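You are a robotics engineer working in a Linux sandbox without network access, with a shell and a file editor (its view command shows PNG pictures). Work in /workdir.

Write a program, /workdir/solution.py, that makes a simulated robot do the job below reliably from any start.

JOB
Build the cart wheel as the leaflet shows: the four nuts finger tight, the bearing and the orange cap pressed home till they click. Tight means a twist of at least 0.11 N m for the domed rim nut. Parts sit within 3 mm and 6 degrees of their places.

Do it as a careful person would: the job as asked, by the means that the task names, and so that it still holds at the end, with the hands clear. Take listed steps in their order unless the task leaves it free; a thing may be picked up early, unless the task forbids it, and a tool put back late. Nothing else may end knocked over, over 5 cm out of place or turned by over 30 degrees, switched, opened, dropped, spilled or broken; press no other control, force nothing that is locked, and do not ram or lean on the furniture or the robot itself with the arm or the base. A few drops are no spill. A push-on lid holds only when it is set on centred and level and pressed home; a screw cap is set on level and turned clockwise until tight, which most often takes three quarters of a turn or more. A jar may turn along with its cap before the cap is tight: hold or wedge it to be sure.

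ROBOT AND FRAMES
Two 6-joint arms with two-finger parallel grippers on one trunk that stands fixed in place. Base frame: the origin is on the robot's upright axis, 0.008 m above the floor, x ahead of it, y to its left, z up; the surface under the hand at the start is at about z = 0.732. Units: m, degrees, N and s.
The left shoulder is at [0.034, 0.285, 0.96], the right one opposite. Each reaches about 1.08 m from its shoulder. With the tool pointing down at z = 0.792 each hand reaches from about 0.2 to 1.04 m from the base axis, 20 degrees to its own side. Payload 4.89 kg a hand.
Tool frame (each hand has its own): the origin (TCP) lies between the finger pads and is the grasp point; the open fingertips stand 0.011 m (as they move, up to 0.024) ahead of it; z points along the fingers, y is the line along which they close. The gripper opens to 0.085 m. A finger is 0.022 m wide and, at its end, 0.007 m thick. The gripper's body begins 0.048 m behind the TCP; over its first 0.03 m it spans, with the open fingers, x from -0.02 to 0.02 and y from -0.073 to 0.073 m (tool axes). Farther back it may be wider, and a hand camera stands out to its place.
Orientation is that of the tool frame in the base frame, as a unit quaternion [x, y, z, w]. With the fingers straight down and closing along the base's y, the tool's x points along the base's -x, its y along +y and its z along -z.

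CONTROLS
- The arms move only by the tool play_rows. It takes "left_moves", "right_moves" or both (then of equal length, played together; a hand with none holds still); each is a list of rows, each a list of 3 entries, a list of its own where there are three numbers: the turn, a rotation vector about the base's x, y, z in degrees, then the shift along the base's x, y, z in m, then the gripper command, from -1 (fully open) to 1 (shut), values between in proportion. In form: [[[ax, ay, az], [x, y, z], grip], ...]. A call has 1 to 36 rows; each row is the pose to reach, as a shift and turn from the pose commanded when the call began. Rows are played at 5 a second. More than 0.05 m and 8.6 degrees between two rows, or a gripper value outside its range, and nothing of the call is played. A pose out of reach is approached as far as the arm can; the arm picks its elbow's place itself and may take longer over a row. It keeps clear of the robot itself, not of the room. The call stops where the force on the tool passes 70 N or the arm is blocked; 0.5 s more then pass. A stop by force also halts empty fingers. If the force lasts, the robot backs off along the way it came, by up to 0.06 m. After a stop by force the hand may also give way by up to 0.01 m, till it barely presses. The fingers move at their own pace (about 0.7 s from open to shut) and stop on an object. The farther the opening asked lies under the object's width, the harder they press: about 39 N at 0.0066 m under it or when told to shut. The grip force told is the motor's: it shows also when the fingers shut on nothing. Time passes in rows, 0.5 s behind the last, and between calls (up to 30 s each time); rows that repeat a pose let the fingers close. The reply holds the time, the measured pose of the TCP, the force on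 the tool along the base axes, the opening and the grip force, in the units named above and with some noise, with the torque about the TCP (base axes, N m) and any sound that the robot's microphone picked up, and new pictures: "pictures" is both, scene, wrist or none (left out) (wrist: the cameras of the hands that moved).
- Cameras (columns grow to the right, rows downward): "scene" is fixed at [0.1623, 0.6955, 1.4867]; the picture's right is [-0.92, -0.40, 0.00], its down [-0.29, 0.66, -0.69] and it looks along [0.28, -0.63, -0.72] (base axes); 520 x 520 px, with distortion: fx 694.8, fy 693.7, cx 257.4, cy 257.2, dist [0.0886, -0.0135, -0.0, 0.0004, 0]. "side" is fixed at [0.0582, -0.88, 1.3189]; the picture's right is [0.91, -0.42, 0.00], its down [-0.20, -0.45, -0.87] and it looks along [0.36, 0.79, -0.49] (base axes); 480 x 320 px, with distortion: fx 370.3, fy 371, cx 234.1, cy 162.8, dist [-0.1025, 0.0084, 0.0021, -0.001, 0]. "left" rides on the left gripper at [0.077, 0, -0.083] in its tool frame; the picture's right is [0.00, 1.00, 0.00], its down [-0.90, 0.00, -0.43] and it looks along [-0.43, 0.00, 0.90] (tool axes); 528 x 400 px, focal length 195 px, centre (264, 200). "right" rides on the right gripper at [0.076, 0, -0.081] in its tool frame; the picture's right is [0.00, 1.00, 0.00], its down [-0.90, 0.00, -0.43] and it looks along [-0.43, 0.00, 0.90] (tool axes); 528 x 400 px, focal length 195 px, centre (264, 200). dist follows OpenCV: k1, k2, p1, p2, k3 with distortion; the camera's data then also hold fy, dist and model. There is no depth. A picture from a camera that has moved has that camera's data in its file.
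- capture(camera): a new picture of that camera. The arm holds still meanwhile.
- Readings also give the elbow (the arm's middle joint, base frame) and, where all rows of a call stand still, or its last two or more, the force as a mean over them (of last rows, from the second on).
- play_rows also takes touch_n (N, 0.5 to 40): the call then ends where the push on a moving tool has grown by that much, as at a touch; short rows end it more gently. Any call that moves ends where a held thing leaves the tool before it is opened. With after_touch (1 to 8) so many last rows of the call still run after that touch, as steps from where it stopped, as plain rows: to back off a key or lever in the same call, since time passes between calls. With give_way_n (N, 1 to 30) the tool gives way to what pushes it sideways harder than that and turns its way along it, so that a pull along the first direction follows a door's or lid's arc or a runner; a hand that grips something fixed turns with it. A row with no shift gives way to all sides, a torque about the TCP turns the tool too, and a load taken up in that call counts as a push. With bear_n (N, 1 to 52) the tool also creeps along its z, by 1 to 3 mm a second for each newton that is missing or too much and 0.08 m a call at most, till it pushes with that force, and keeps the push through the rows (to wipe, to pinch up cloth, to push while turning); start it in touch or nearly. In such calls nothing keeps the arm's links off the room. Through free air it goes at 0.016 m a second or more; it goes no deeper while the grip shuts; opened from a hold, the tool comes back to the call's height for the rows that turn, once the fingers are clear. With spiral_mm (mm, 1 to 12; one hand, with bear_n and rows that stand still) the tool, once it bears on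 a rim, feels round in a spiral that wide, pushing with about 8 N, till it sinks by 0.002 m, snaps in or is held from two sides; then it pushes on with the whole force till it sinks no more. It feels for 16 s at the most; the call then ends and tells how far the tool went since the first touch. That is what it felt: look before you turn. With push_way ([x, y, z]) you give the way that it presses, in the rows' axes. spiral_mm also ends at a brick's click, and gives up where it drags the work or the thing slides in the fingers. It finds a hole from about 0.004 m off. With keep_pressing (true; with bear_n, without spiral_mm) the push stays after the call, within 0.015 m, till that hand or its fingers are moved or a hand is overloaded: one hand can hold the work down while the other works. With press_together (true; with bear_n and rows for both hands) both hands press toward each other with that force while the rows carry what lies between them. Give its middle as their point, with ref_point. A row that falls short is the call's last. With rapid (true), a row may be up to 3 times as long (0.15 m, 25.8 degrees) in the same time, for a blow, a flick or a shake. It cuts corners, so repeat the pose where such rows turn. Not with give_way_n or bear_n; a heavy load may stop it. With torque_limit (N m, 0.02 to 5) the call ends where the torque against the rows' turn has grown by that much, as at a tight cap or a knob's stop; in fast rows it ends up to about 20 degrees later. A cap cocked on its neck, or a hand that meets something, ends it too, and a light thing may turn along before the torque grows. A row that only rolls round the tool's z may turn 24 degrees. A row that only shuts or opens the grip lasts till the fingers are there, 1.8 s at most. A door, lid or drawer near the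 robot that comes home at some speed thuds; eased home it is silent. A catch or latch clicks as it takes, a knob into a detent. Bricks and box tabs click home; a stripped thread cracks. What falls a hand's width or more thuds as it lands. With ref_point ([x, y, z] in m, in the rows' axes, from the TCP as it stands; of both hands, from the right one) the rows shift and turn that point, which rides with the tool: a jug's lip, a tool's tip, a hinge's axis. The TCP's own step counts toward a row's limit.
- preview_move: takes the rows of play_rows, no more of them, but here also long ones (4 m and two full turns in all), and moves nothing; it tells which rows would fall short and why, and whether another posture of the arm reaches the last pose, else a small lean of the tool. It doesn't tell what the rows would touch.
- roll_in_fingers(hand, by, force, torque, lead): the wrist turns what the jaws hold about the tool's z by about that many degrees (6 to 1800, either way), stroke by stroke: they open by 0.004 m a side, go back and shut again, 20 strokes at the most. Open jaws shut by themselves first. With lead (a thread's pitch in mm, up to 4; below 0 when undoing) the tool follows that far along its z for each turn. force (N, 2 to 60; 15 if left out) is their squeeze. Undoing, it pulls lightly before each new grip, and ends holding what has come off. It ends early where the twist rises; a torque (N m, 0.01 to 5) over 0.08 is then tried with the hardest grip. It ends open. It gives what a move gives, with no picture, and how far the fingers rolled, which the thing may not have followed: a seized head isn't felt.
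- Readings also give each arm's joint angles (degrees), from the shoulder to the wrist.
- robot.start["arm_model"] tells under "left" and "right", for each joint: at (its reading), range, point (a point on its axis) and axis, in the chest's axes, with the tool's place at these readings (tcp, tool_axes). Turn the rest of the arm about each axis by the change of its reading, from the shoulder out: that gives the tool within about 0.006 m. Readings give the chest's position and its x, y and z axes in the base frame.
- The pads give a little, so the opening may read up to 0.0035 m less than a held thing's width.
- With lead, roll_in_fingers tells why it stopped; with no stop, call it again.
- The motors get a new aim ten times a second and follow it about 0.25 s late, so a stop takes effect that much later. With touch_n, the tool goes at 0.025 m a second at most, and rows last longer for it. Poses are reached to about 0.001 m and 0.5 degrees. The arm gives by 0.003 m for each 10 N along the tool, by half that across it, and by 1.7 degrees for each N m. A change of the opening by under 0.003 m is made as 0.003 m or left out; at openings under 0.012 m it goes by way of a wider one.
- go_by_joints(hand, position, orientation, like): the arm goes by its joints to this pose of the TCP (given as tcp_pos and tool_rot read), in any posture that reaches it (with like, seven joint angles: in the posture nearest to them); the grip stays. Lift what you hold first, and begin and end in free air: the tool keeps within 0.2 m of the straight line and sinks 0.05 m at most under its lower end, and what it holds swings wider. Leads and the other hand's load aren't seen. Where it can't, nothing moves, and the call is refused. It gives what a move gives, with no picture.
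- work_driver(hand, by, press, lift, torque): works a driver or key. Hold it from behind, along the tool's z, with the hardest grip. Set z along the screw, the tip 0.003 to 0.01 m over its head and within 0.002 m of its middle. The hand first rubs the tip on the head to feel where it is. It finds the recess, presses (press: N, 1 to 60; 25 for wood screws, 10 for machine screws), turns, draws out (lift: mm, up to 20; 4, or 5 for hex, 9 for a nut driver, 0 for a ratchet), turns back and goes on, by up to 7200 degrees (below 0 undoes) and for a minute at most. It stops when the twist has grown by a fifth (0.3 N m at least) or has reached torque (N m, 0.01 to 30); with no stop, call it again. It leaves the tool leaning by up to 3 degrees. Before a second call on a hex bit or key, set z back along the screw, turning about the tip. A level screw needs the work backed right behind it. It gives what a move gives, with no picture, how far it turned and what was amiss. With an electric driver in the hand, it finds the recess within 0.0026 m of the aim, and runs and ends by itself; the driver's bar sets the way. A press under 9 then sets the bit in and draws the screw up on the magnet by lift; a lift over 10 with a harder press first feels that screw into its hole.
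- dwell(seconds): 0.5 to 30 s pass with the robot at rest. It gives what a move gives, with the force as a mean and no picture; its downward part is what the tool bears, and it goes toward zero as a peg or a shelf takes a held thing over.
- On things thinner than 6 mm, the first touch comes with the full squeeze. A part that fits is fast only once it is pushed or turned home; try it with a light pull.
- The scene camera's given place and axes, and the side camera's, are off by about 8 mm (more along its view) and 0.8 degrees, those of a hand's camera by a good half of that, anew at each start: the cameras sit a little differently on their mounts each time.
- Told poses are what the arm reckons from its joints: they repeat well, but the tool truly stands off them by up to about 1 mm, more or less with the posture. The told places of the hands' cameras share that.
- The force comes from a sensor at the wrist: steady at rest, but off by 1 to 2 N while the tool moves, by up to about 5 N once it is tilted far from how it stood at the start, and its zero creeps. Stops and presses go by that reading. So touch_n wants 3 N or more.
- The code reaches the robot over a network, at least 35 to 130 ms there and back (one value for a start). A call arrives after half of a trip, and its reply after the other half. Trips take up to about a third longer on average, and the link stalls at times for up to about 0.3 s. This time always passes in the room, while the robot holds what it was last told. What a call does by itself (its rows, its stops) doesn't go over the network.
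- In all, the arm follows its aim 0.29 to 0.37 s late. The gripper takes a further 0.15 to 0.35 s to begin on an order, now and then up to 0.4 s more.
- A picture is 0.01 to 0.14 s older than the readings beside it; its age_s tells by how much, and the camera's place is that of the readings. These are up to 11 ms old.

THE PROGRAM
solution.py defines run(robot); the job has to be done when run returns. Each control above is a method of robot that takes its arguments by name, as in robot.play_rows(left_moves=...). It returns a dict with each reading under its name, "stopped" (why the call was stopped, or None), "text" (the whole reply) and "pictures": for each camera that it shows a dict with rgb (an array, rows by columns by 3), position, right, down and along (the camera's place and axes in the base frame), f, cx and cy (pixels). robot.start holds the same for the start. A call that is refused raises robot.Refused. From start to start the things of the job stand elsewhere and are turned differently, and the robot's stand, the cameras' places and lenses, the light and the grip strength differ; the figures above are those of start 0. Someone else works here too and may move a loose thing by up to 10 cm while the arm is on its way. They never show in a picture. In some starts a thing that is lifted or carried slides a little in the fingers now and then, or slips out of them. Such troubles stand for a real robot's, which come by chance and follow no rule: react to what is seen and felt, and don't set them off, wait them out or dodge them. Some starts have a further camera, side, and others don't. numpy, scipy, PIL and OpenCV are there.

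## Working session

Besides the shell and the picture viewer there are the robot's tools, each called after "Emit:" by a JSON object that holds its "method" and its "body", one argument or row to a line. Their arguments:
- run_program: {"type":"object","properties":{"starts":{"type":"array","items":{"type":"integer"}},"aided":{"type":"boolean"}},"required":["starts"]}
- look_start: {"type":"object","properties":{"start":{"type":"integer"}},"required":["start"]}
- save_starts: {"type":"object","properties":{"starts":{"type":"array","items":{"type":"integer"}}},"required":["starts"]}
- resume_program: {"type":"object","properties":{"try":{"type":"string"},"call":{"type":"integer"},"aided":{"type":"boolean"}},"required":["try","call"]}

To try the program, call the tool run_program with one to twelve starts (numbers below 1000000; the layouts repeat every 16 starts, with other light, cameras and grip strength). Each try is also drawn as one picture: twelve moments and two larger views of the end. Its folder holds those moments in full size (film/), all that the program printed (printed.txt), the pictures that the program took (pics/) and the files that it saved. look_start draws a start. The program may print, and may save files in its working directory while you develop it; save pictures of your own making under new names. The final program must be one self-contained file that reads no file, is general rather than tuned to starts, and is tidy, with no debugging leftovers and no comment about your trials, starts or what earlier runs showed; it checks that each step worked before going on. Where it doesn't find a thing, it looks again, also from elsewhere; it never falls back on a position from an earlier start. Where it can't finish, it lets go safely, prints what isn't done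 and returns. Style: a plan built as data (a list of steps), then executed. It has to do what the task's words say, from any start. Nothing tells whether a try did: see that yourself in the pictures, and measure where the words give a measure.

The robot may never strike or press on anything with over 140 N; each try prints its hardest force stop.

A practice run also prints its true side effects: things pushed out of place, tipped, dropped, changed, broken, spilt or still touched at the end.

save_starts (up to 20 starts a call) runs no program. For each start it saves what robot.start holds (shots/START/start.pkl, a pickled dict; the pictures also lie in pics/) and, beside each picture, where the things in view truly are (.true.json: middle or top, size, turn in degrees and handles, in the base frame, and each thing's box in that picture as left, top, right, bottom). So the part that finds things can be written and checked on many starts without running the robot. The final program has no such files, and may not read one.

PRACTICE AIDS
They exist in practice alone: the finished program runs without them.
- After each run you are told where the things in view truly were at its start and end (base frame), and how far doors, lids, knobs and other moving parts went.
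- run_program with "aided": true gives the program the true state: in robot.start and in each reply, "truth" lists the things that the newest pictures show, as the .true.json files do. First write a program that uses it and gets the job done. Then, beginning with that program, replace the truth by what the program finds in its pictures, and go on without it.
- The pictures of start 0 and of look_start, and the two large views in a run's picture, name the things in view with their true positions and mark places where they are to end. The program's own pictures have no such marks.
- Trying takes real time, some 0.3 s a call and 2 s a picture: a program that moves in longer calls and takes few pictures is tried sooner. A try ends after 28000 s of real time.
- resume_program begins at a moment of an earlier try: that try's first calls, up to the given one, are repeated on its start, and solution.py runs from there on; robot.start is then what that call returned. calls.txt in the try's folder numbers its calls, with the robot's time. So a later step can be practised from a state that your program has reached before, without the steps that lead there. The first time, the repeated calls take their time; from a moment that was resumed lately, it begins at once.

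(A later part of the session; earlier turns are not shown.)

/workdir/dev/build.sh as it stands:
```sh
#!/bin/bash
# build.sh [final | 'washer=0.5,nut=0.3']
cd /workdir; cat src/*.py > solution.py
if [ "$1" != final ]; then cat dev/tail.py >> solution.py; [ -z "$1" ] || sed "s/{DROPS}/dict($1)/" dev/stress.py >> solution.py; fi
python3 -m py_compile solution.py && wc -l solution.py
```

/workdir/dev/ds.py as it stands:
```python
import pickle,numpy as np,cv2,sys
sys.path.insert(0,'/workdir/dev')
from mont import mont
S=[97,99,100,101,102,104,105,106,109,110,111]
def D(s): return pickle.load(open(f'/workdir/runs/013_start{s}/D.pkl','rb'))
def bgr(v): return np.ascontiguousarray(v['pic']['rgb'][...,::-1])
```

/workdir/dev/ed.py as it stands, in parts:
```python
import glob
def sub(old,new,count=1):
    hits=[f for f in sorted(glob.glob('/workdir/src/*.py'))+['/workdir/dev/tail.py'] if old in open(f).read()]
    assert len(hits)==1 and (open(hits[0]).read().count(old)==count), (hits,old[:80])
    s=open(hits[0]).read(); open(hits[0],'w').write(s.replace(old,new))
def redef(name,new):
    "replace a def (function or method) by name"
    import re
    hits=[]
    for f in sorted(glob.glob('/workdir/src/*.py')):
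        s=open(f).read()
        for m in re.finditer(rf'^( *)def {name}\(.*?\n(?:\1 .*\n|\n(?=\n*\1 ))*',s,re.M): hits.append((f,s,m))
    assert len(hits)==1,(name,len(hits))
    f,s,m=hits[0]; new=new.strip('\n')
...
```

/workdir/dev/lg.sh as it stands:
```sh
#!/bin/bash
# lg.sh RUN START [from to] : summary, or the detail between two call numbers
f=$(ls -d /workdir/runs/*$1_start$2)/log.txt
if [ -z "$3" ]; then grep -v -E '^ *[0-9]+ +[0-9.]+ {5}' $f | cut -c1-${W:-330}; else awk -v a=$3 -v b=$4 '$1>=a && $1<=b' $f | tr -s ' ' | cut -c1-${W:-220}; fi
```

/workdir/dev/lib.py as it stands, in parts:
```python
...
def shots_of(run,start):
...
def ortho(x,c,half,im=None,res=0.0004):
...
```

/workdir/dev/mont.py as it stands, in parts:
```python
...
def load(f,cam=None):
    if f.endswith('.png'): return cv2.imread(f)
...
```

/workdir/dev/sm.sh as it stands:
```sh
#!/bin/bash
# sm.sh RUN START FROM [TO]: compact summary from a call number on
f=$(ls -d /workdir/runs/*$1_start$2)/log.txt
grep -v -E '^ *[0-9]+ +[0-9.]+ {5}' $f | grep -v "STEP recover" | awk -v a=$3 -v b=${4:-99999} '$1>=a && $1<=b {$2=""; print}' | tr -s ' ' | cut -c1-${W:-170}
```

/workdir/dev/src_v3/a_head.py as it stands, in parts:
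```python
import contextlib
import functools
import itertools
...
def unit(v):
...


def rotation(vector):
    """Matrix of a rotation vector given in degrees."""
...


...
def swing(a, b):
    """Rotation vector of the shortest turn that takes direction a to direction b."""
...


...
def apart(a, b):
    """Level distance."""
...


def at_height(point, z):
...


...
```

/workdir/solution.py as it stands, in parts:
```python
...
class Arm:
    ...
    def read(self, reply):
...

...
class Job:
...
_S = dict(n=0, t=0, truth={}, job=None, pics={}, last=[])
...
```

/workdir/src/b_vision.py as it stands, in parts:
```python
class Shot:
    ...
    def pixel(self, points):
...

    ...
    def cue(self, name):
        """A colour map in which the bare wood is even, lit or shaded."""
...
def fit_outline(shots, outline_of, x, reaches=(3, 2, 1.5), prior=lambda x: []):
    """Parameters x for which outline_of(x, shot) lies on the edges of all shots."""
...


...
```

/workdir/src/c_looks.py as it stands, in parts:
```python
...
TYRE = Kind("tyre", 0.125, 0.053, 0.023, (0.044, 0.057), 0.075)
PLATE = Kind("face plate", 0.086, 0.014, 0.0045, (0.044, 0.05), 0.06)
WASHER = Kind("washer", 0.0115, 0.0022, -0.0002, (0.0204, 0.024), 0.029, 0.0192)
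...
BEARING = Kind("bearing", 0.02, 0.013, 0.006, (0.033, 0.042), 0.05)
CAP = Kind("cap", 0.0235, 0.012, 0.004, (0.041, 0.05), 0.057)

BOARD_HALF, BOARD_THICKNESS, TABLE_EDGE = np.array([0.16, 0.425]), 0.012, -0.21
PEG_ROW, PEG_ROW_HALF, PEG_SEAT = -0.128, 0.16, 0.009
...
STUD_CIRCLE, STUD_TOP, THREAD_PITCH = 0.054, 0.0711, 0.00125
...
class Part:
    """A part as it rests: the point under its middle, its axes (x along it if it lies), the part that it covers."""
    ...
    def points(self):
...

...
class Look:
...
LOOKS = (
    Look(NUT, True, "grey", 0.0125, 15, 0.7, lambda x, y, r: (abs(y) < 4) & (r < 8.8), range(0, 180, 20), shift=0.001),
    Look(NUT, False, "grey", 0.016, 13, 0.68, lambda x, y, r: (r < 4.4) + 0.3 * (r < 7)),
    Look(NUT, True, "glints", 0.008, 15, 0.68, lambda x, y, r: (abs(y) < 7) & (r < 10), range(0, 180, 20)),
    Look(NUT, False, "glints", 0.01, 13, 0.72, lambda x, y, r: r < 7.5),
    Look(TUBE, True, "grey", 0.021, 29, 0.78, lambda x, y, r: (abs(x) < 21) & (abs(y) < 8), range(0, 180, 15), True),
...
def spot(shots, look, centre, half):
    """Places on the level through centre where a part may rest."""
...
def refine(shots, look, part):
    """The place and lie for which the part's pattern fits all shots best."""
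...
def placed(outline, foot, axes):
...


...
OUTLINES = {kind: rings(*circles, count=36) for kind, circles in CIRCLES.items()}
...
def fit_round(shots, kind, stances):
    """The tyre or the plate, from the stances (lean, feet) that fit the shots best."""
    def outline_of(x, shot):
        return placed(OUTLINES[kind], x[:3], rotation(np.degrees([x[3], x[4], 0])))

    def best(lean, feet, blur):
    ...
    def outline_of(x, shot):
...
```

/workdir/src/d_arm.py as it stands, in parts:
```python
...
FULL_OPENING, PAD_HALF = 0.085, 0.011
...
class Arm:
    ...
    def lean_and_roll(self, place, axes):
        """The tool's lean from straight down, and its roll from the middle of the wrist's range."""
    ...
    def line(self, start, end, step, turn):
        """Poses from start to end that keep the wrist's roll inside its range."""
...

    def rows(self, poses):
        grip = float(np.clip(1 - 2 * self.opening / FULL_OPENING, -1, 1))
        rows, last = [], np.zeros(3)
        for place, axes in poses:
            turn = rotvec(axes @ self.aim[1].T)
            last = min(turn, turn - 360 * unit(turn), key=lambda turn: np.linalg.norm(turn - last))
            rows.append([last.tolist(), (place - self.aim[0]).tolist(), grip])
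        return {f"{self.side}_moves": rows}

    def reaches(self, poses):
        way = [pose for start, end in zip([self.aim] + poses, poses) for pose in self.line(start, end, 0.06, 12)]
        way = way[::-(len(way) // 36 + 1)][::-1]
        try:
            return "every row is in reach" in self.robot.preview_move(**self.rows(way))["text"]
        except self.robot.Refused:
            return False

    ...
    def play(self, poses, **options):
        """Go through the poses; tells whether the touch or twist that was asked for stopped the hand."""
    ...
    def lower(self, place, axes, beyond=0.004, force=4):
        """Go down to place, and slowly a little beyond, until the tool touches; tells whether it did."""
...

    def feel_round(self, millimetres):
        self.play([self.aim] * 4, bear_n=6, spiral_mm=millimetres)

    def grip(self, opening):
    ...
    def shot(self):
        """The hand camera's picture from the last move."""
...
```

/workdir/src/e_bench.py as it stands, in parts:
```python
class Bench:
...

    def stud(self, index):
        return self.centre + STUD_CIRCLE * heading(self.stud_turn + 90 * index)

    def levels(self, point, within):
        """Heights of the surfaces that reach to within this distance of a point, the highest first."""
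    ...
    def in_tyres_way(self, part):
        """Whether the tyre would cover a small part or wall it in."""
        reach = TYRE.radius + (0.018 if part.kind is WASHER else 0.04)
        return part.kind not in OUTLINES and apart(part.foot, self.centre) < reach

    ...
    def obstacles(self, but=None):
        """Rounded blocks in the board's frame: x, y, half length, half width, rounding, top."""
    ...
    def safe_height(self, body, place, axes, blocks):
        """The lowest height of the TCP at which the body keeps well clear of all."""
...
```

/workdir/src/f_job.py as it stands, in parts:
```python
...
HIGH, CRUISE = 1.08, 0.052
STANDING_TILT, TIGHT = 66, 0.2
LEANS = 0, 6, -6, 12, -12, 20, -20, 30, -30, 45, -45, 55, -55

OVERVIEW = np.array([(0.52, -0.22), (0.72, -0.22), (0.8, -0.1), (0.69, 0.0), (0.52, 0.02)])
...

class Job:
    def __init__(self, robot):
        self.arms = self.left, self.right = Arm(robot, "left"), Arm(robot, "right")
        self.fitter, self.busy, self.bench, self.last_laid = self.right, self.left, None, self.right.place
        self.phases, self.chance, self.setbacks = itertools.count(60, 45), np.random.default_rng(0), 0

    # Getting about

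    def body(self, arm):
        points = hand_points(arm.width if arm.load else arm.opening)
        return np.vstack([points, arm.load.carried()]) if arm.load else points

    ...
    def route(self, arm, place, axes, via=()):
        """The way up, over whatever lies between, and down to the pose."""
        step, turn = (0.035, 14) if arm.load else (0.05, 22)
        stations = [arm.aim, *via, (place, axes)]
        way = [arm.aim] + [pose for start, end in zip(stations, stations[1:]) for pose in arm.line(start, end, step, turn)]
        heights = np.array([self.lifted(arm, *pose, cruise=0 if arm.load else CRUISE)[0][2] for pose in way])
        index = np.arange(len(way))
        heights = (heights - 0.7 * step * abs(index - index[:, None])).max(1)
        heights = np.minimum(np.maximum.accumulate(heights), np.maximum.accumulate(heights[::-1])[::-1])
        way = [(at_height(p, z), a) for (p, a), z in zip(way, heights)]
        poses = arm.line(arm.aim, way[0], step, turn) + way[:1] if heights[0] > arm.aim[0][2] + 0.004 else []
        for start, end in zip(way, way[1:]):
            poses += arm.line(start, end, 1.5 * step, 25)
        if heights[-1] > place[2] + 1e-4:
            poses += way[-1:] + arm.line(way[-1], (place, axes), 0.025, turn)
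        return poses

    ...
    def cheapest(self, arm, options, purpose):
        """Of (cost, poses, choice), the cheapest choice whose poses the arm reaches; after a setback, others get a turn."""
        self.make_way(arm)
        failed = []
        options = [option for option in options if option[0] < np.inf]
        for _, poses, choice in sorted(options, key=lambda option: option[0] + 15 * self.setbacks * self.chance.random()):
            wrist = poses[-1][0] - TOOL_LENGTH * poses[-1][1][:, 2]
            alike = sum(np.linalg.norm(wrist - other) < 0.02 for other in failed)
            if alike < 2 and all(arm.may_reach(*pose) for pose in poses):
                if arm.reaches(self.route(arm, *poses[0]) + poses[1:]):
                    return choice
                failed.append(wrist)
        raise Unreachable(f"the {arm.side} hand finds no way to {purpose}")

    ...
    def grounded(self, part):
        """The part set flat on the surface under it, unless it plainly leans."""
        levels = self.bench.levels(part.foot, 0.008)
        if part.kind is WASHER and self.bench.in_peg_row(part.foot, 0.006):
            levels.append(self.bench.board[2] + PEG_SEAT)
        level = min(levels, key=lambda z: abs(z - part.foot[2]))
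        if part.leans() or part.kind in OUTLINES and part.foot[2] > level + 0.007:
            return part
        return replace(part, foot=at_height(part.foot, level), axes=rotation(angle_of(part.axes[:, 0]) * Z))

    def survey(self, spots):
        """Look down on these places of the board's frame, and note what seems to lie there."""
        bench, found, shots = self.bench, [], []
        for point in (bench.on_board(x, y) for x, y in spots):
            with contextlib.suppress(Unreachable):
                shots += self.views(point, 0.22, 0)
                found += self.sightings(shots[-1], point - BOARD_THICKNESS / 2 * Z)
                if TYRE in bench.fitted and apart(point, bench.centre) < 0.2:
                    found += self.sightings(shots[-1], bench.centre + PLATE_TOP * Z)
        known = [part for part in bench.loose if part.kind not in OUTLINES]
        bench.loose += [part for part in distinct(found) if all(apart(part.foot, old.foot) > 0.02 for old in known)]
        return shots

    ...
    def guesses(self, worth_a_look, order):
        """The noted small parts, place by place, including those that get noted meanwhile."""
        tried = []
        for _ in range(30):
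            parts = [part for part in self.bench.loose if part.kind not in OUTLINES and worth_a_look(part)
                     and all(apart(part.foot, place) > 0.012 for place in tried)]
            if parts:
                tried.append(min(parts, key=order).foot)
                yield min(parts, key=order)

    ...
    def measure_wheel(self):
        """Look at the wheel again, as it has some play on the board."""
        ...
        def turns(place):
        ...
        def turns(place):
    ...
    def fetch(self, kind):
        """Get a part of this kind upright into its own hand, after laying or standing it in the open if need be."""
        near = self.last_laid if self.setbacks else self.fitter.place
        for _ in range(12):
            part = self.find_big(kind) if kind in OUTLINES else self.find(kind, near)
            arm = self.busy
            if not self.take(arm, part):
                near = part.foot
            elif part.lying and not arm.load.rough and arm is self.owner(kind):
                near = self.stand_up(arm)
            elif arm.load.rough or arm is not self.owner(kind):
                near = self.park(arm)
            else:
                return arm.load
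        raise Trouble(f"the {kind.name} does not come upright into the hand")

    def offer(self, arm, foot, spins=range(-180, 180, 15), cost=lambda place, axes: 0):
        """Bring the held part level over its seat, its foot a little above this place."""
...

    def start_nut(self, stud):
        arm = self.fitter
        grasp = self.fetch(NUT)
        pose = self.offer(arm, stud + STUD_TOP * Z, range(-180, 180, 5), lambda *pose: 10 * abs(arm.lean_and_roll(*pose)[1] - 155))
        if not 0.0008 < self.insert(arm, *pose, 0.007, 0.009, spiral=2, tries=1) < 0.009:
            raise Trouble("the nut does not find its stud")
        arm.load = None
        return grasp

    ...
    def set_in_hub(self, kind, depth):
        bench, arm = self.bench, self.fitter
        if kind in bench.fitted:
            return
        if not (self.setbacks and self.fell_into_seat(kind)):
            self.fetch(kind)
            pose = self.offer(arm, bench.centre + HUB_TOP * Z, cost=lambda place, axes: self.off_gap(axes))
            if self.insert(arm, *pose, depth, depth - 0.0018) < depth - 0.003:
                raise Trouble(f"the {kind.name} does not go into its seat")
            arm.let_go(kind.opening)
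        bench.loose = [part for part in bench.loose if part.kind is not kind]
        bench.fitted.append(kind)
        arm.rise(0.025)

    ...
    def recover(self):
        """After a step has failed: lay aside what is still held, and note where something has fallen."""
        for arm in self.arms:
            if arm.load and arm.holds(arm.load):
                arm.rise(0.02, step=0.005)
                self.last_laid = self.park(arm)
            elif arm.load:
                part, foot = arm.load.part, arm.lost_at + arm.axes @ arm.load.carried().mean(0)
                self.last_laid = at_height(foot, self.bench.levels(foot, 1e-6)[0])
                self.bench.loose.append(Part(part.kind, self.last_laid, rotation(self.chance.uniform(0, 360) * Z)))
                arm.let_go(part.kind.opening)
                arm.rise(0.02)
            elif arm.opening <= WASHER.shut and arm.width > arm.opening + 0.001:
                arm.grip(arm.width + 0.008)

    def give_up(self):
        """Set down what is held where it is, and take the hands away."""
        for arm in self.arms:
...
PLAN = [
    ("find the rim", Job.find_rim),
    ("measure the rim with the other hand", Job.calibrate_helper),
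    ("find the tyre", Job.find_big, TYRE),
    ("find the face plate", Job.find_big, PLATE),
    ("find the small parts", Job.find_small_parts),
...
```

```bash
cd /workdir/dev && python3 - <<'E'
from ed import *
sub('''    def feel_round(self, millimetres):
        self.play([self.aim] * 4, bear_n=6, spiral_mm=millimetres)''','''    def feel_round(self, millimetres, force):
        self.play([self.aim] * 4, bear_n=force, spiral_mm=millimetres)''')
redef('insert','''
    def insert(self, arm, place, axes, depth, enough, spiral=3, forces=(6, 6)):
        """Lower the held part by up to depth below place, feeling for the way in; tells how far it went."""
        if not arm.lower(place, axes, force=3):
            arm.lower(place - depth * Z, axes, 0.003, force=3)
        for force in forces:
            if place[2] - arm.place[2] < enough:
                arm.feel_round(spiral, force)
        return place[2] - arm.place[2]
''')
sub("spiral=2, tries=1)","spiral=2, forces=[6])")
sub("if self.insert(arm, *pose, depth, depth - 0.0018) < depth - 0.003:","if self.insert(arm, *pose, depth, depth - 0.0018, forces=GENTLY) < depth - 0.0025:")
sub("STANDING_TILT, TIGHT = 66, 0.2\n","STANDING_TILT, TIGHT = 66, 0.2\nGENTLY = 2.3, 3.5  # N; a harder push on its edge tips a disc in the fingers\n")
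sub('''                arm.grip(arm.width + 0.008)
''','''                arm.grip(arm.width + 0.008)
        if self.setbacks and self.bench and PLATE in self.bench.fitted:
            self.measure_wheel()
''')
E
W=150 ./sm.sh 050 162 105 135 | head -20
cat > t4.py <<'E'
from lib import *
G=shots_of('050',162)
c=np.array([0.405,0.028,0.772])
ks=[k for k in sorted(G) if 119<k<400 and apart(G(k).eye,c)<0.06 and G(k).eye[2]<c[2]+0.17]
print(ks)
ims=[ortho(G(k),c,0.035) for k in ks[:6]]
cv2.imwrite('p_162.png',np.hstack(ims))
for i in range(0,len(ks)-2):
    if ks[i+2]-ks[i]!=2: continue
    S=[G(k) for k in ks[i:i+3]]
    for look in LOOKS:
        if look.kind is WASHER:
            for g in spot(S,look,at_height(c,0.765),0.03):
                p=refine(S,look,g); print(ks[i],look.cue,round(g.score,2),p.foot*1e3,round(p.score,2),np.linalg.norm(swing(Z,p.axes[:,2])).round())
E
python3 t4.py
```

```text
107 inspect <washer [-128. 105. 9.] lean=0 s=0.90 err=[-0.4 -0.1 -0.5] dyaw=68 tilt=0>
107 survey <washer [-128. 105. 9.] 0.90>
111 inspect <washer [-128. -19. 9.] lean=0 s=0.95 err=[-0.4 -0.4 -0.5] dyaw=90 tilt=0>
112 choose_grasp rough=False lean=0 roll=-115 open=29
116 take True 22.8
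119 DROP washer 0 of 9
119 TROUBLE clear_tyre_seat the washer slipped out of the fingers
119 STEP clear_tyre_seat
125 inspect <washer [-128. -81. 9.] lean=0 s=0.97 err=[-0.3 -0.1 -0.5] dyaw=90 tilt=0>
129 inspect <washer [-128. -19. 9.] lean=0 s=0.93 err=[-0.4 0.1 -0.5] dyaw=44 tilt=0>
133 inspect
[131, 135, 136, 137, 266, 267, 268]
135 brass 0.89 [405.6  28.  770.5] 0.93 5.0
135 mirror 0.84 [405.6  28.  769.8] 0.89 5.0
266 brass 0.67 [404.1  28.5 777.9] 0.85 12.0
266 mirror 0.68 [404.3  27.9 772.1] 0.78 7.0
```

View /workdir/dev/p_162.png

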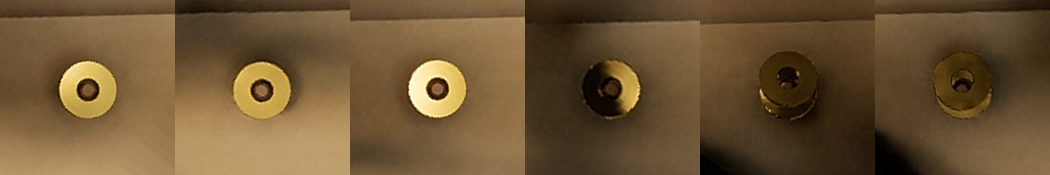

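```bash
cd /workdir && W=190 dev/lg.sh 050 162 138 166 | grep -v "PIC\|survey\|play<move" | cut -d' ' -f2,4- | cut -c1-150; W=190 dev/lg.sh 050 162 264 295 | grep -v "PIC\|play<move" | cut -d' ' -f2,4- | cut -c1-150
```

```text
141 inspect <washer [-128. -19. 9.] lean=0 s=0.91 err=[-0.3 -0.1 -0.5] dyaw=44 tilt=0>
142 choose_grasp rough=False lean=0 roll=-117 open=29
143 play<glide r 8 [-127.4 -18.4 49.6] F [ 0. -0. -1.] Tz=0.0 w=29.3/0 
144 play<lower r 7 [-128.1 -18.7 30.1] F [ 1. -0. -0.] Tz=0.02 w=29.3/0 
145 play<grip r 1 [-128.1 -18.7 30.1] F [ 1. -0. 0.] Tz=0.02 w=22.8/16 
146 take True 22.8
148 play<glide r 9 [-128.1 -80.9 41.9] F [ 0. 1. -0.] Tz=0.02 w=22.8/21 held[0.4 0.1 0.3] tilt=0 
149 play<lower r 5 [-127.9 -80.7 33.5] F [ 0. -0. -1.] Tz=0.01 w=22.8/20 held[ 0.1 0.1 -0.1] tilt=1 
150 play<grip r 1 [-127.9 -80.7 33.5] F [ 0. 0. -1.] Tz=0.0 w=28.9/0 
155 inspect <washer [-128. -81. 9.] lean=0 s=0.97 err=[-0.2 0.1 -0.5] dyaw=23 tilt=0>
163 STEP fit_tyre
165 play<glide r 9 [ -44.6 -407.9 319.8] F [ 0. -0. -1.] Tz=-0.02 w=28.9/0 
264 play<lower r 11 [39.3 37.9 85.1] F [ 0. -0. 1.] Tz=0.03 w=14.1/0 the force on the tool changed by as much 
264 feel_height 60.7
264 STEP fit_washer 1
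264 survey 
268 inspect <nut [-132. 105. 0.] lean=0 s=0.78 err=[ -8.7 243. -0.5] dyaw=-147 tilt=90>
270 survey <nut [-132. 105. 0.] 0.78>
274 inspect <washer [-128. -81. 9.] lean=0 s=0.94 err=[ 0. -0.3 -0.5] dyaw=90 tilt=0>
275 choose_grasp rough=False lean=0 roll=5 open=29
276 play<glide r 8 [-127.9 -80.8 49.5] F [ 1. -1. 0.] Tz=0.04 w=28.9/0 
277 play<lower r 7 [-127.3 -81. 29.9] F [ 0. -1. 0.] Tz=0.03 w=28.9/0 
278 play<grip r 1 [-127.3 -81. 29.9] F [ 0. -1. -0.] Tz=0.04 w=21.3/17 
279 take True 21.3
281 play<glide r 14 [-37.2 38.1 99.8] F [ 1. -1. -0.] Tz=0.02 w=21.3/17 held[-0.2 0.1 0.2] tilt=0 
282 play<lower r 7 [-37.5 38.2 91.9] F [ 0. -0. 0.] Tz=0.04 w=21.3/16 held[-0.5 0.2 0.3] tilt=0 the force on the tool changed by as much 
283 play<feel_round r 4 [-39. 38.3 83.2] F [ 1. -0. 0.] Tz=0.03 w=21.3/17 held[-0.9 0.5 -0.4] tilt=0 the right tool went since the first touch: [-0.00
283 insert 9.0 of 4.2
284 play<grip r 1 [-39. 38.3 83.3] F [ 1. -1. 0.] Tz=0.02 w=31.5/0 
290 play<glide r 7 [-37.8 38.6 100.3] F [ 2. -1. 0.] Tz=0.03 w=13.7/0 
291 play<lower r 11 [-37.3 38.9 85.3] F [ 0. -0. 0.] Tz=0.02 w=13.7/0 the force on the tool changed by as much 
291 feel_height 60.9
291 STEP fit_washer 2
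291 survey 
293 survey 
```

```bash
cd /workdir && W=190 dev/lg.sh 050 162 236 256 | grep -v "PIC\|survey" | cut -d' ' -f2,4- | cut -c1-150; cd dev; cat > t5.py <<'E'
from lib import *
G=shots_of('050',162)
last=None
for k in sorted(G):
    if 100<k<300:
        t=[(tuple((np.array(t['centre'])*1e3).round()),t['tilt']) for t in G[k][3] if 'washer' in t['name'] and apart(t['centre'],np.array([0.405,0.028,0]))<0.03]
        if t and t!=last: print(k,[(tuple(map(int,a)),b) for a,b in t]); last=t
E
python3 t5.py
```

```text
236 play<lower r 7 [ 0.8 0.2 98.4] F [ 0. 1. -3.] Tz=0.02 w=47.9/43 held[ 0.4 -0.1 -0. ] tilt=0 
237 play<lower r 8 [ 0.9 0.3 82.2] F [ 0. -0. -3.] Tz=0.0 w=47.9/42 held[-0.4 0.3 -0.2] tilt=0 the force on the tool changed by as much 
237 insert 19.7 of 20.3
238 play<grip r 1 [ 0.9 0.3 82.2] F [-0. 0. 0.] Tz=0.02 w=60.4/0 
239 play<move r 3 [ 0.7 0.1 121.8] F [ 0. 0. -1.] Tz=0.0 w=60.4/0 
239 STEP measure_studs
243 measure_studs [536.3 -74.6 760.5] 45.5 err [ 0.3 -0.6 -0.5] -0.5
243 STEP fit_washer 0
247 inspect <washer [-128. -80. 9.] lean=0 s=0.96 err=[-0.4 0.2 -0.5] dyaw=23 tilt=0>
248 choose_grasp rough=False lean=0 roll=5 open=29
249 play<glide r 13 [-128.3 -80.9 49.5] F [1. 0. 0.] Tz=0.03 w=29.6/0 
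250 play<lower r 7 [-128.1 -80.8 30.2] F [ 1. 0. -0.] Tz=0.01 w=29.6/0 
251 play<grip r 1 [-128.4 -80.6 30.3] F [ 1. -0. 0.] Tz=0.01 w=22.8/21 
252 play<move r 3 [-128.2 -80.5 38.6] F [ 1. 0. -1.] Tz=0.0 w=22.8/21 
252 take True 22.8
254 play<glide r 16 [38.5 37.4 99.7] F [ 0. -0. -0.] Tz=0.03 w=22.8/20 held[-0.3 0.2 -1.9] tilt=0 
255 play<lower r 7 [38.7 38.2 90.1] F [1. 0. 1.] Tz=0.01 w=22.8/21 held[-0.3 0.5 -1.5] tilt=0 the force on the tool changed by as much 
256 play<feel_round r 4 [37.1 38.7 83.1] F [ 1. -0. -1.] Tz=0.01 w=22.8/21 held[-0.3 -0.2 -1.5] tilt=0 the right tool went since the first touch: [-0.
256 insert 9.1 of 4.2
105 [((406, 28, 771), 0), ((406, 28, 773), 0)]
182 [((406, 28, 771), 0), ((402, 28, 774), 10)]
200 [((406, 29, 771), 0), ((402, 29, 774), 10)]
```

```bash
cd /workdir && dev/build.sh final && awk 'length>120 {print FILENAME":"FNR":"length": "$0}' src/*.py | sed 's/src\///; s/: \+/: /' | cut -c1-175; python3 - <<'E'
import ast,re,collections
s=open('solution.py').read(); t=ast.parse(s)
names=collections.Counter(re.findall(r'[A-Za-z_]\w*',s))
print([n for n in {x.name for x in ast.walk(t) if isinstance(x,(ast.FunctionDef,ast.ClassDef))}|{x.id for x in ast.walk(t) if isinstance(x,ast.Name) and isinstance(x.ctx,ast.Store)}|{x.attr for x in ast.walk(t) if isinstance(x,ast.Attribute) and isinstance(x.ctx,ast.Store)} if names[n]==1])
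for f in ast.walk(t):
    if isinstance(f,ast.FunctionDef):
        st={x.id for x in ast.walk(f) if isinstance(x,ast.Name) and isinstance(x.ctx,ast.Store)}|{a.arg for a in f.args.args}
        ld={x.id for x in ast.walk(f) if isinstance(x,ast.Name) and isinstance(x.ctx,ast.Load)}
        if st-ld-{'_','self'}: print(f.name,st-ld)
E
grep -n "#" solution.py
```

```text
1619 solution.py
c_looks.py:125:122: return [Part(look.kind, points[i, j] - look.height * Z, rotation(look.turns[turns[i, j]] * Z), look.lying, best[i, j])
c_looks.py:145:127: values = np.array([map_coordinates(shot.cue(look.cue), shot.pixel(place + local @ axes.T).T[::-1], float, 1, "nearest")
c_looks.py:213:129: return placed((np.vstack(sides), unit(np.vstack([np.gradient(side, axis=0) for side in sides]))), centre, rotation(turn * Z))
c_looks.py:219:126: return np.degrees(fit_outline(shots, lambda x, shot: outline_of(np.degrees(x[0]), shot), np.radians([turn]), (2, 1.5))[0])
d_arm.py:28:128: fingers = [(-PAD_HALF, PAD_HALF, inner, half + 0.007 + 0.22 * back, end - back, 0.004) for back in (0, 0.006, 0.012, 0.018)]
d_arm.py:29:123: body = [(-0.014, 0.014, half, half + 0.018, end - 0.035, 0.008), (-0.02, 0.02, half, half + 0.031, end - 0.052, 0.015),
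f_job.py:56:127: lowest = max(bench.safe_height(body, place, axes, bench.obstacles()), bench.board[2] + cruise - (body @ axes[2]).min())
f_job.py:63:123: way = [arm.aim] + [pose for start, end in zip(stations, stations[1:]) for pose in arm.line(start, end, step, turn)]
f_job.py:102:124: """Of (cost, poses, choice), the cheapest choice whose poses the arm reaches; after a setback, others get a turn."""
f_job.py:106:122: for _, poses, choice in sorted(options, key=lambda option: option[0] + 15 * self.setbacks * self.chance.random()):
f_job.py:148:127: rests = any(-0.005 - 0.0005 * self.setbacks < part.foot[2] - z < 0.015 for z in bench.levels(part.foot, 0.025))
f_job.py:151:128: before = [part for part in bench.loose if part.kind not in OUTLINES and abs(part.foot - point)[:2].max() < half - 0.008]
f_job.py:297:121: """The place and the axes from which grips on a part are laid out, and the fingertips' height over that place."""
f_job.py:734:131: pose = self.offer(arm, stud + STUD_TOP * Z, range(-180, 180, 5), lambda *pose: 10 * abs(arm.lean_and_roll(*pose)[1] - 155))
['run']
outline_of {'shot'}
213:TOPS = {TUBE: 0.064, BEARING: 0.078, CAP: 0.082}  # over the rim's foot, when they are home
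214:WASHER_FLAT = 22.5  # degrees from one of the washer's eight corners to the middle of a side
215:WASHER_PINCH = 0.0201  # a harder grip squeezes a flat washer out from under the pads
216:NUT_CORNERS = 0.0139  # a wider grip than this is across the nut's corners
456:GIVE = 0.00045  # m for each N along the tool
773:GENTLY = 2.3, 3.5  # N; a harder push on its edge tips a disc in the fingers
778:# The hand's roll, its lean and its place from the rim's foot, to have the rim all over the picture.
790:    # Getting about
858:    # Looking
1037:    # Handling
1047:            # At full stretch the hand can only point straight away from the shoulder.
1073:                # Only the pads' corners get low enough on a washer that lies flat.
1343:    # Steps
```

```bash
cd /workdir/dev && cp -r ../src src_v4 && python3 - <<'E'
from ed import *
sub('''    return [Part(look.kind, points[i, j] - look.height * Z, rotation(look.turns[turns[i, j]] * Z), look.lying, best[i, j])
''','''    feet = points - look.height * Z
    return [Part(look.kind, feet[i, j], rotation(look.turns[turns[i, j]] * Z), look.lying, best[i, j])
''')
sub('''        values = np.array([map_coordinates(shot.cue(look.cue), shot.pixel(place + local @ axes.T).T[::-1], float, 1, "nearest")
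''','''        points = place + local @ axes.T
        values = np.array([map_coordinates(shot.cue(look.cue), shot.pixel(points).T[::-1], float, 1, "nearest")
''')
sub('''    return placed((np.vstack(sides), unit(np.vstack([np.gradient(side, axis=0) for side in sides]))), centre, rotation(turn * Z))
''','''    tangents = unit(np.vstack([np.gradient(side, axis=0) for side in sides]))
    return placed((np.vstack(sides), tangents), centre, rotation(turn * Z))
''')
sub('''    return np.degrees(fit_outline(shots, lambda x, shot: outline_of(np.degrees(x[0]), shot), np.radians([turn]), (2, 1.5))[0])
''','''    x = fit_outline(shots, lambda x, shot: outline_of(np.degrees(x[0]), shot), np.radians([turn]), (2, 1.5))
    return np.degrees(x[0])
''')
sub('''    fingers = [(-PAD_HALF, PAD_HALF, inner, half + 0.007 + 0.22 * back, end - back, 0.004) for back in (0, 0.006, 0.012, 0.018)]
    body = [(-0.014, 0.014, half, half + 0.018, end - 0.035, 0.008), (-0.02, 0.02, half, half + 0.031, end - 0.052, 0.015),
            (-0.02, 0.02, 0, 0.063 + 0.12 * opening, -0.05, 0.015), (-0.04, 0.1, 0, 0.036, -0.074, 0.015),
            (-0.054, -0.04, 0, 0.025, -0.088, 0.015), (-0.06, 0.06, 0.06, 0.06, -0.2, 0.015)]
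''','''    # Slices across the hand: x from and to, y from and to on either side, z, the spacing of the points.
    fingers = [(-PAD_HALF, PAD_HALF, inner, half + 0.007 + 0.22 * back, end - back, 0.004)
               for back in (0, 0.006, 0.012, 0.018)]
    body = [(-0.014, 0.014, half, half + 0.018, end - 0.035, 0.008),
            (-0.02, 0.02, half, half + 0.031, end - 0.052, 0.015),
            (-0.02, 0.02, 0, 0.063 + 0.12 * opening, -0.05, 0.015),
            (-0.04, 0.1, 0, 0.036, -0.074, 0.015),
            (-0.054, -0.04, 0, 0.025, -0.088, 0.015),
            (-0.06, 0.06, 0.06, 0.06, -0.2, 0.015)]
''')
sub('''        lowest = max(bench.safe_height(body, place, axes, bench.obstacles()), bench.board[2] + cruise - (body @ axes[2]).min())
        return at_height(place, max(place[2], lowest)), axes
''','''        over_board = bench.board[2] + cruise - (body @ axes[2]).min()
        over_things = bench.safe_height(body, place, axes, bench.obstacles())
        return at_height(place, max(place[2], over_board, over_things)), axes
''')
sub('''        stations = [arm.aim, *via, (place, axes)]
        way = [arm.aim] + [pose for start, end in zip(stations, stations[1:]) for pose in arm.line(start, end, step, turn)]
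''','''        way = [arm.aim] + arm.through([*via, (place, axes)], step, turn)
''')
sub('''    def rows(self, poses):
''','''    def through(self, stations, step, turn):
        """Poses from the present aim through all the stations."""
        return [pose for leg in zip([self.aim] + stations, stations) for pose in self.line(*leg, step, turn)]

    def rows(self, poses):
''')
sub('''        way = [pose for start, end in zip([self.aim] + poses, poses) for pose in self.line(start, end, 0.06, 12)]
''','''        way = self.through(poses, 0.06, 12)
''')
sub('"""Of (cost, poses, choice), the cheapest choice whose poses the arm reaches; after a setback, others get a turn."""','"""Of (cost, poses, choice), the cheapest choice within reach; after a setback, others get a turn."""')
sub('''        options = [option for option in options if option[0] < np.inf]
        for _, poses, choice in sorted(options, key=lambda option: option[0] + 15 * self.setbacks * self.chance.random()):
''','''        options = [option for option in options if option[0] < np.inf]
        options.sort(key=lambda option: option[0] + 15 * self.setbacks * self.chance.random())
        for _, poses, choice in options:
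''')
sub('''                rests = any(-0.005 - 0.0005 * self.setbacks < part.foot[2] - z < 0.015 for z in bench.levels(part.foot, 0.025))
''','''                rests = any(-0.005 - 0.0005 * self.setbacks < part.foot[2] - z < 0.015
                            for z in bench.levels(part.foot, 0.025))
''')
sub('''        before = [part for part in bench.loose if part.kind not in OUTLINES and abs(part.foot - point)[:2].max() < half - 0.008]
''','''        before = [part for part in bench.small_parts() if abs(part.foot - point)[:2].max() < half - 0.008]
''')
sub('''        known = [part for part in bench.loose if part.kind not in OUTLINES]
''','''        known = bench.small_parts()
''')
sub('''            parts = [part for part in self.bench.loose if part.kind not in OUTLINES and worth_a_look(part)
                     and all(apart(part.foot, place) > 0.012 for place in tried)]
''','''            parts = [part for part in self.bench.small_parts()
                     if worth_a_look(part) and all(apart(part.foot, place) > 0.012 for place in tried)]
''')
sub('''    def stud(self, index):
''','''    def small_parts(self):
        return [part for part in self.loose if part.kind not in BIG]

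    def stud(self, index):
''')
sub("part.kind not in OUTLINES and apart(part.foot, self.centre) < reach","part.kind not in BIG and apart(part.foot, self.centre) < reach")
sub("part.kind in OUTLINES and part.foot[2]","part.kind in BIG and part.foot[2]")
sub("if kind in OUTLINES else","if kind in BIG else")
sub('''(0.041, 0.05), 0.057)
''','''(0.041, 0.05), 0.057)
BIG = TYRE, PLATE
''')
sub('"""The place and the axes from which grips on a part are laid out, and the fingertips\' height over that place."""','"""The place and axes from which grips on a part are laid out, and the fingertips\' height over that place."""')
sub('''        pose = self.offer(arm, stud + STUD_TOP * Z, range(-180, 180, 5), lambda *pose: 10 * abs(arm.lean_and_roll(*pose)[1] - 155))
''','''        pose = self.offer(arm, stud + STUD_TOP * Z, range(-180, 180, 5),
                          cost=lambda *pose: 10 * abs(arm.lean_and_roll(*pose)[1] - 155))
''')
sub('''    def start_nut(self, stud):
''','''    def start_nut(self, stud):
        """Set a nut on its stud, with the wrist wound back for a long first stroke."""
''')
sub('''    def outline_of(x, shot):
        return placed(OUTLINES[kind]''','''    def outline_of(x, _):
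        return placed(OUTLINES[kind]''')
sub('''import contextlib
import functools''','''"""Builds the cart wheel: tyre, face plate, four washers, four nuts, spacer tube, bearing and cap.

The hand cameras are calibrated on the rim, and every part is looked at closely just before it is gripped.
PLAN, at the end of the file, lists the steps. Each step checks its result by touch, twist, sound or sight
and raises Trouble if it failed; it is then tried again.
"""
import contextlib
import functools''')
sub('''class Job:
''','''class Job:
    """The steps of the job, and the looking and handling that they are made of."""

''')
E
./build.sh; awk 'length>120' ../src/*.py; ls /workdir /workdir/dev | head -80 | tr '\n' ' '
```

```text
1731 solution.py
/workdir: __pycache__ dev pics runs shots solution.py src start0 v  /workdir/dev: M.pkl base.py build.sh collect.py ds.py e1.py e2.py e3.py e4.py e5.py ed.py exp1.py exp2.py exp3.py exp4.py exp5.py exp6.py exp7.py exp8.py exp_bearing.py held.py jumps.py lay.py lg.sh lib.py mont.py nuts.py p_155.png p_162.png p_edges.png res.py res2.py ring.py slips.py sm.sh src_v1 src_v2 src_v3 src_v4 stands.py stress.py t1.py t10.py t11.py t12.py t13.py t14.py t15.py t16.py t17.py t18.py t19.py t2.py t20.py t21.py t3.py t4.py t5.py t6.py t7.py t8.py t9.py tail.py v1.png vis.py 
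```

```bash
cd /workdir && ls v | tr '\n' ' ' | cut -c1-900; cat >> solution.py <<'E'

_nut_on = Job.nut_on
def _fake(self, stud):
    nut = _nut_on(self, stud)
    if nut and not _S.get("faked"):
        _S["faked"] = 1; nut.foot[2] += 0.003
    return nut
Job.nut_on = _fake
E
```

```text
a.png b.png fix0.npy scene0.png scene1.png scene2.png scene3.png 
```

Emit:
{"method": "run_program", "body": {
  "starts": [166,167],
  "aided": true
}}

```text
start 166: the program ran to its end; ended at 1876 s after 950 calls; force stops 0; side effects: none; picture: runs/052_start166/film.png
truly, at the start (base frame, m): flat-free tyre middle [0.594, 0.293, 0.775], turned 78.0 degrees; rim face plate middle [1.028, -0.131, 0.756], turned -54.0 degrees; bearing spacer tube middle [0.88, -0.253, 0.77], turned 133.0 degrees; rim washer middle [0.619, 0.046, 0.759], turned -51.0 degrees; rim washer middle [0.658, -0.002, 0.759], turned -51.0 degrees; rim washer middle [0.697, -0.05, 0.759], turned -51.0 degrees; rim washer middle [0.736, -0.098, 0.759], turned -51.0 degrees; wheel bearing middle [1.071, -0.371, 0.743], turned -117.0 degrees; hub dust cap middle [1.129, -0.23, 0.752], turned -67.0 degrees; domed rim nut middle [0.6, -0.003, 0.743], turned -113.0 degrees; domed rim nut middle [0.921, -0.268, 0.755], turned 84.0 degrees; domed rim nut middle [0.792, -0.24, 0.743], turned -133.0 degrees; domed rim nut middle [0.913, -0.317, 0.755], turned -102.0 degrees; wheel rim middle [0.784, 0.045, 0.787], turned -51.0 degrees; cart wheel kit board middle [0.784, 0.045, 0.753], turned -51.0 degrees
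truly, at the end (base frame, m): flat-free tyre middle [0.785, 0.045, 0.778], turned -37.0 degrees; rim face plate middle [0.785, 0.045, 0.812], turned -47.0 degrees; bearing spacer tube middle [0.785, 0.045, 0.792], turned 174.0 degrees; rim washer middle [0.731, 0.047, 0.809], turned -67.0 degrees; rim washer middle [0.787, 0.098, 0.809], turned -38.0 degrees; rim washer middle [0.782, -0.009, 0.809], turned -43.0 degrees; rim washer middle [0.838, 0.042, 0.809], turned -112.0 degrees; wheel bearing middle [0.785, 0.045, 0.82], turned -90.0 degrees; hub dust cap middle [0.785, 0.045, 0.826], turned -106.0 degrees; domed rim nut middle [0.787, 0.099, 0.818], turned 175.0 degrees; domed rim nut middle [0.731, 0.047, 0.818], turned -7.0 degrees; domed rim nut middle [0.782, -0.009, 0.818], turned -10.0 degrees; domed rim nut middle [0.839, 0.042, 0.818], turned 92.0 degrees
The wheel is built.
471:nut jammed on its way down; 709:nut slipped out of fingers; 825:right hand finds no way to grip ca;

start 167: the program ran to its end; ended at 1281 s after 651 calls; force stops 0; side effects: none; picture: runs/052_start167/film.png
truly, at the start (base frame, m): flat-free tyre middle [0.625, 0.294, 0.779], turned -84.0 degrees; rim face plate middle [0.649, -0.245, 0.76], turned 5.0 degrees; bearing spacer tube middle [0.681, -0.401, 0.774], turned -54.0 degrees; rim washer middle [0.442, 0.118, 0.763], turned -91.0 degrees; rim washer middle [0.442, 0.056, 0.763], turned -91.0 degrees; rim washer middle [0.441, -0.006, 0.763], turned -91.0 degrees; rim washer middle [0.44, -0.068, 0.763], turned -91.0 degrees; wheel bearing middle [0.412, -0.4, 0.759], turned 178.0 degrees; hub dust cap middle [0.464, -0.325, 0.759], turned -19.0 degrees; domed rim nut middle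 [0.472, -0.182, 0.759], turned -173.0 degrees; domed rim nut middle [0.442, -0.495, 0.747], turned 32.0 degrees; domed rim nut middle [0.393, -0.187, 0.747], turned -106.0 degrees; domed rim nut middle [0.641, -0.376, 0.759], turned -150.0 degrees; wheel rim middle [0.569, 0.012, 0.791], turned -91.0 degrees; cart wheel kit board middle [0.569, 0.012, 0.757], turned -91.0 degrees
truly, at the end (base frame, m): flat-free tyre middle [0.569, 0.012, 0.782], turned -159.0 degrees; rim face plate middle [0.57, 0.013, 0.816], turned -1.0 degrees; bearing spacer tube middle [0.57, 0.012, 0.796], turned -92.0 degrees; rim washer middle [0.531, -0.025, 0.813], turned -31.0 degrees; rim washer middle [0.532, 0.051, 0.813], turned -99.0 degrees; rim washer middle [0.608, 0.05, 0.813], turned -137.0 degrees; rim washer middle [0.607, -0.026, 0.813], turned -166.0 degrees; wheel bearing middle [0.569, 0.012, 0.824], turned 178.0 degrees; hub dust cap middle [0.569, 0.012, 0.83], turned -19.0 degrees; domed rim nut middle [0.608, 0.05, 0.822], turned -11.0 degrees; domed rim nut middle [0.607, -0.027, 0.822], turned -8.0 degrees; domed rim nut middle [0.531, -0.026, 0.822], turned 57.0 degrees; domed rim nut middle [0.532, 0.051, 0.822], turned 4.0 degrees
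The wheel is built.
338:nut jammed on its way down;
```

```bash
cd /workdir && W=260 dev/lg.sh 052 167 333 352 | grep -v "PIC\|survey" | cut -d' ' -f2,4- | cut -c1-230; dev/sm.sh 052 166 0 | grep "measure_studs"; cd dev; cat > t6.py <<'E'
from lib import *
G=shots_of('052',166)
last=None
for k in sorted(G):
    t=[(round(t['yaw']),*(np.array(t['centre'][:2])*1e3).round().astype(int).tolist()) for t in G[k][3] if t['name']=='wheel rim']
    if t and t!=last: print(k,t,end=' '); last=t
E
python3 t6.py
```

```text
333 lower<feel_height r 12 [ 39.1 38.8 101.7] F [-0. -1. 0.] Tz=0.03 w=0.0/30 the force on the tool changed by as much 
333 feel_height 77.5
334 choose_grasp rough=False lean=0 roll=-30 open=23
335 glide<travel r 8 [ 38.8 38.4 119.1] F [ 0. -0. -1.] Tz=0.01 w=22.7/0 
336 lower<close_on r 13 [38.6 38. 84. ] F [ 0. 0. -1.] Tz=0.01 w=22.7/0 
337 grip<close_on r 1 [38.9 38.7 85.6] F [0. 1. 2.] Tz=0.0 w=14.4/40 
338 roll [38.7 38.8 89.1] 0.0221 t: 650.7 left_tcp_pos: [0.5009, 0.4832, 1.0802] left_tool_rot: [-0.001, 1.0, -0.001, 0.001] left_wrist_force: [0.0, -0.2, 0.3] left_mean force: [-0.03, -0.14, 0.26] left_wrist_torque: [0.02, 0.01, 
338 TROUBLE fit_nut the nut jammed on its way down
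338 STEP fit_nut 0
339 grip<recover r 1 [38.7 38.8 89.1] F [ 0. 1. -0.] Tz=0.02 w=30.1/0 
344 glide<travel r 12 [ 38.7 38.8 122.8] F [ 0. 0. -1.] Tz=0.02 w=0.0/31 
345 lower<feel_height r 12 [ 38.6 38.5 104.8] F [-0. 0. 1.] Tz=0.03 w=0.0/30 the force on the tool changed by as much 
345 feel_height 80.6
346 choose_grasp rough=False lean=0 roll=-30 open=23
347 glide<travel r 8 [ 39.2 39.3 118.9] F [ 0. 0. -0.] Tz=0.02 w=22.7/0 
348 lower<close_on r 13 [38.9 38.7 84.6] F [-0. 0. 0.] Tz=0.03 w=22.7/0 
349 grip<close_on r 1 [38.9 38.8 85.5] F [-0. -1. 2.] Tz=0.02 w=12.8/39 
350 twist<screw_down r 5 [38. 38.2 85.4] F [-1. -1. 1.] Tz=0.02 w=12.8/40 the torque grew by the amount asked; the 
351 twist<screw_down r 1 [38. 38.2 85.3] F [-0. -0. -1.] Tz=0.06 w=12.8/39 
352 twist<screw_down r 1 [37.9 38.2 85.3] F [-1. -0. -0.] Tz=0.05 w=12.8/40 
162 measure_studs [784.4 44.6 748.6] 86.8 err [ 0.4 -0.4 -0.4] -0.2
233 STEP measure_studs
237 measure_studs [784.5 45.3 748.6] 86.6 err [ 0.5 0.3 -0.4] -0.4
321 STEP measure_studs
325 measure_studs [785.1 44.7 748.6] 87.1 err [ 0.1 -0.3 -0.4] -0.9
5 [(-51, 784, 45)] 160 [(-48, 784, 45)] 254 [(-47, 785, 45)] 603 [(-48, 784, 45)] 770 [(-48, 785, 45)] 
```

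```bash
cd /workdir && ls runs | head -8 | tr '\n' ' '; ls runs/001*/ runs/002*/ | head -40 | tr '\n' ' '; grep -il leaflet dev/*.py
```

```text
002_start0 003_start0 004_start0 005_start0 006_start0 007_start0 007_start5 008_start0 runs/002_start0/: calls.txt cap.pkl face_plate.pkl film film.png leaf0.pkl leaf1.pkl leaf2.pkl leaf3.pkl leaf4.pkl leaf5.pkl nut.pkl pics printed.txt solution.py tube.pkl washer.pkl wheel_bearing.pkl wheel_rim.pkl dev/lay.pyls: cannot access 'runs/001*/': No such file or directory
```

```bash
cd /workdir && python3 - <<'E'
import pickle,cv2,numpy as np
ims=[]
for k in range(6):
    d=pickle.load(open(f'runs/002_start0/leaf{k}.pkl','rb'))
    def find(d):
        if isinstance(d,dict):
            if 'rgb' in d: return d['rgb']
            for v in d.values():
                r=find(v)
                if r is not None: return r
        if isinstance(d,(list,tuple)):
            for v in d:
                r=find(v)
                if r is not None: return r
    ims.append(np.array(find(d))[:260,:,::-1])
cv2.imwrite('dev/p_leaf.png',np.vstack([np.hstack(ims[i:i+2]) for i in (0,2,4)]))
E
```

```text
(no output)
```

View /workdir/dev/p_leaf.png

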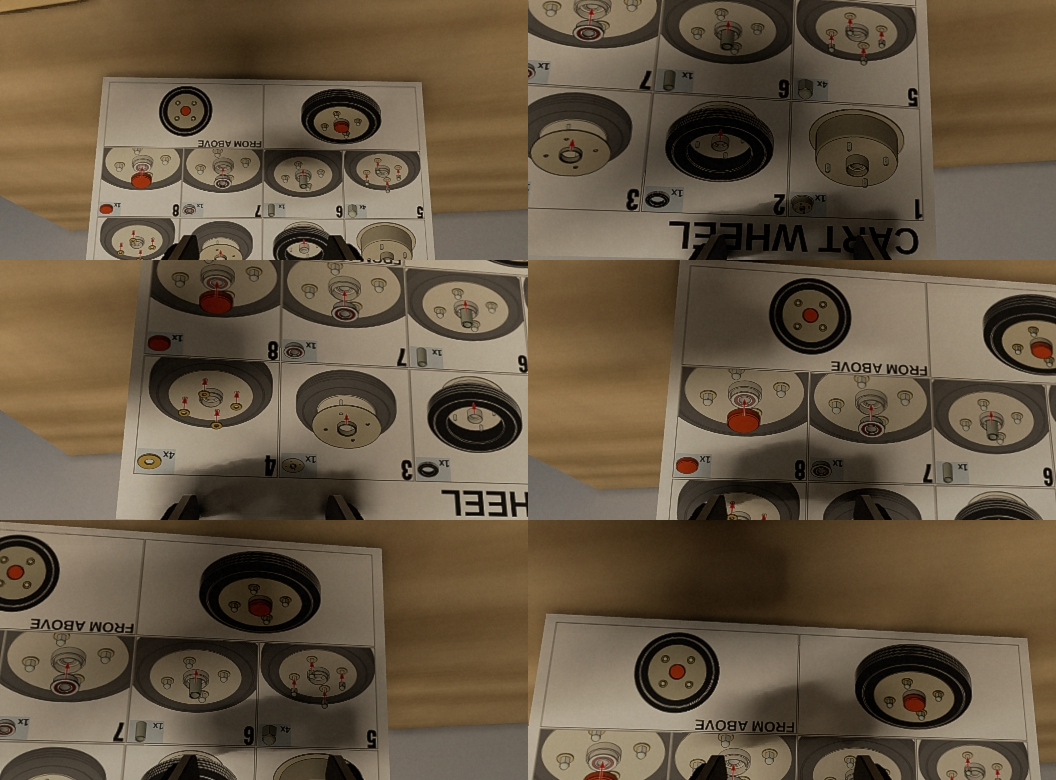

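```bash
cd /workdir && dev/build.sh
```

```text
1731 solution.py
```

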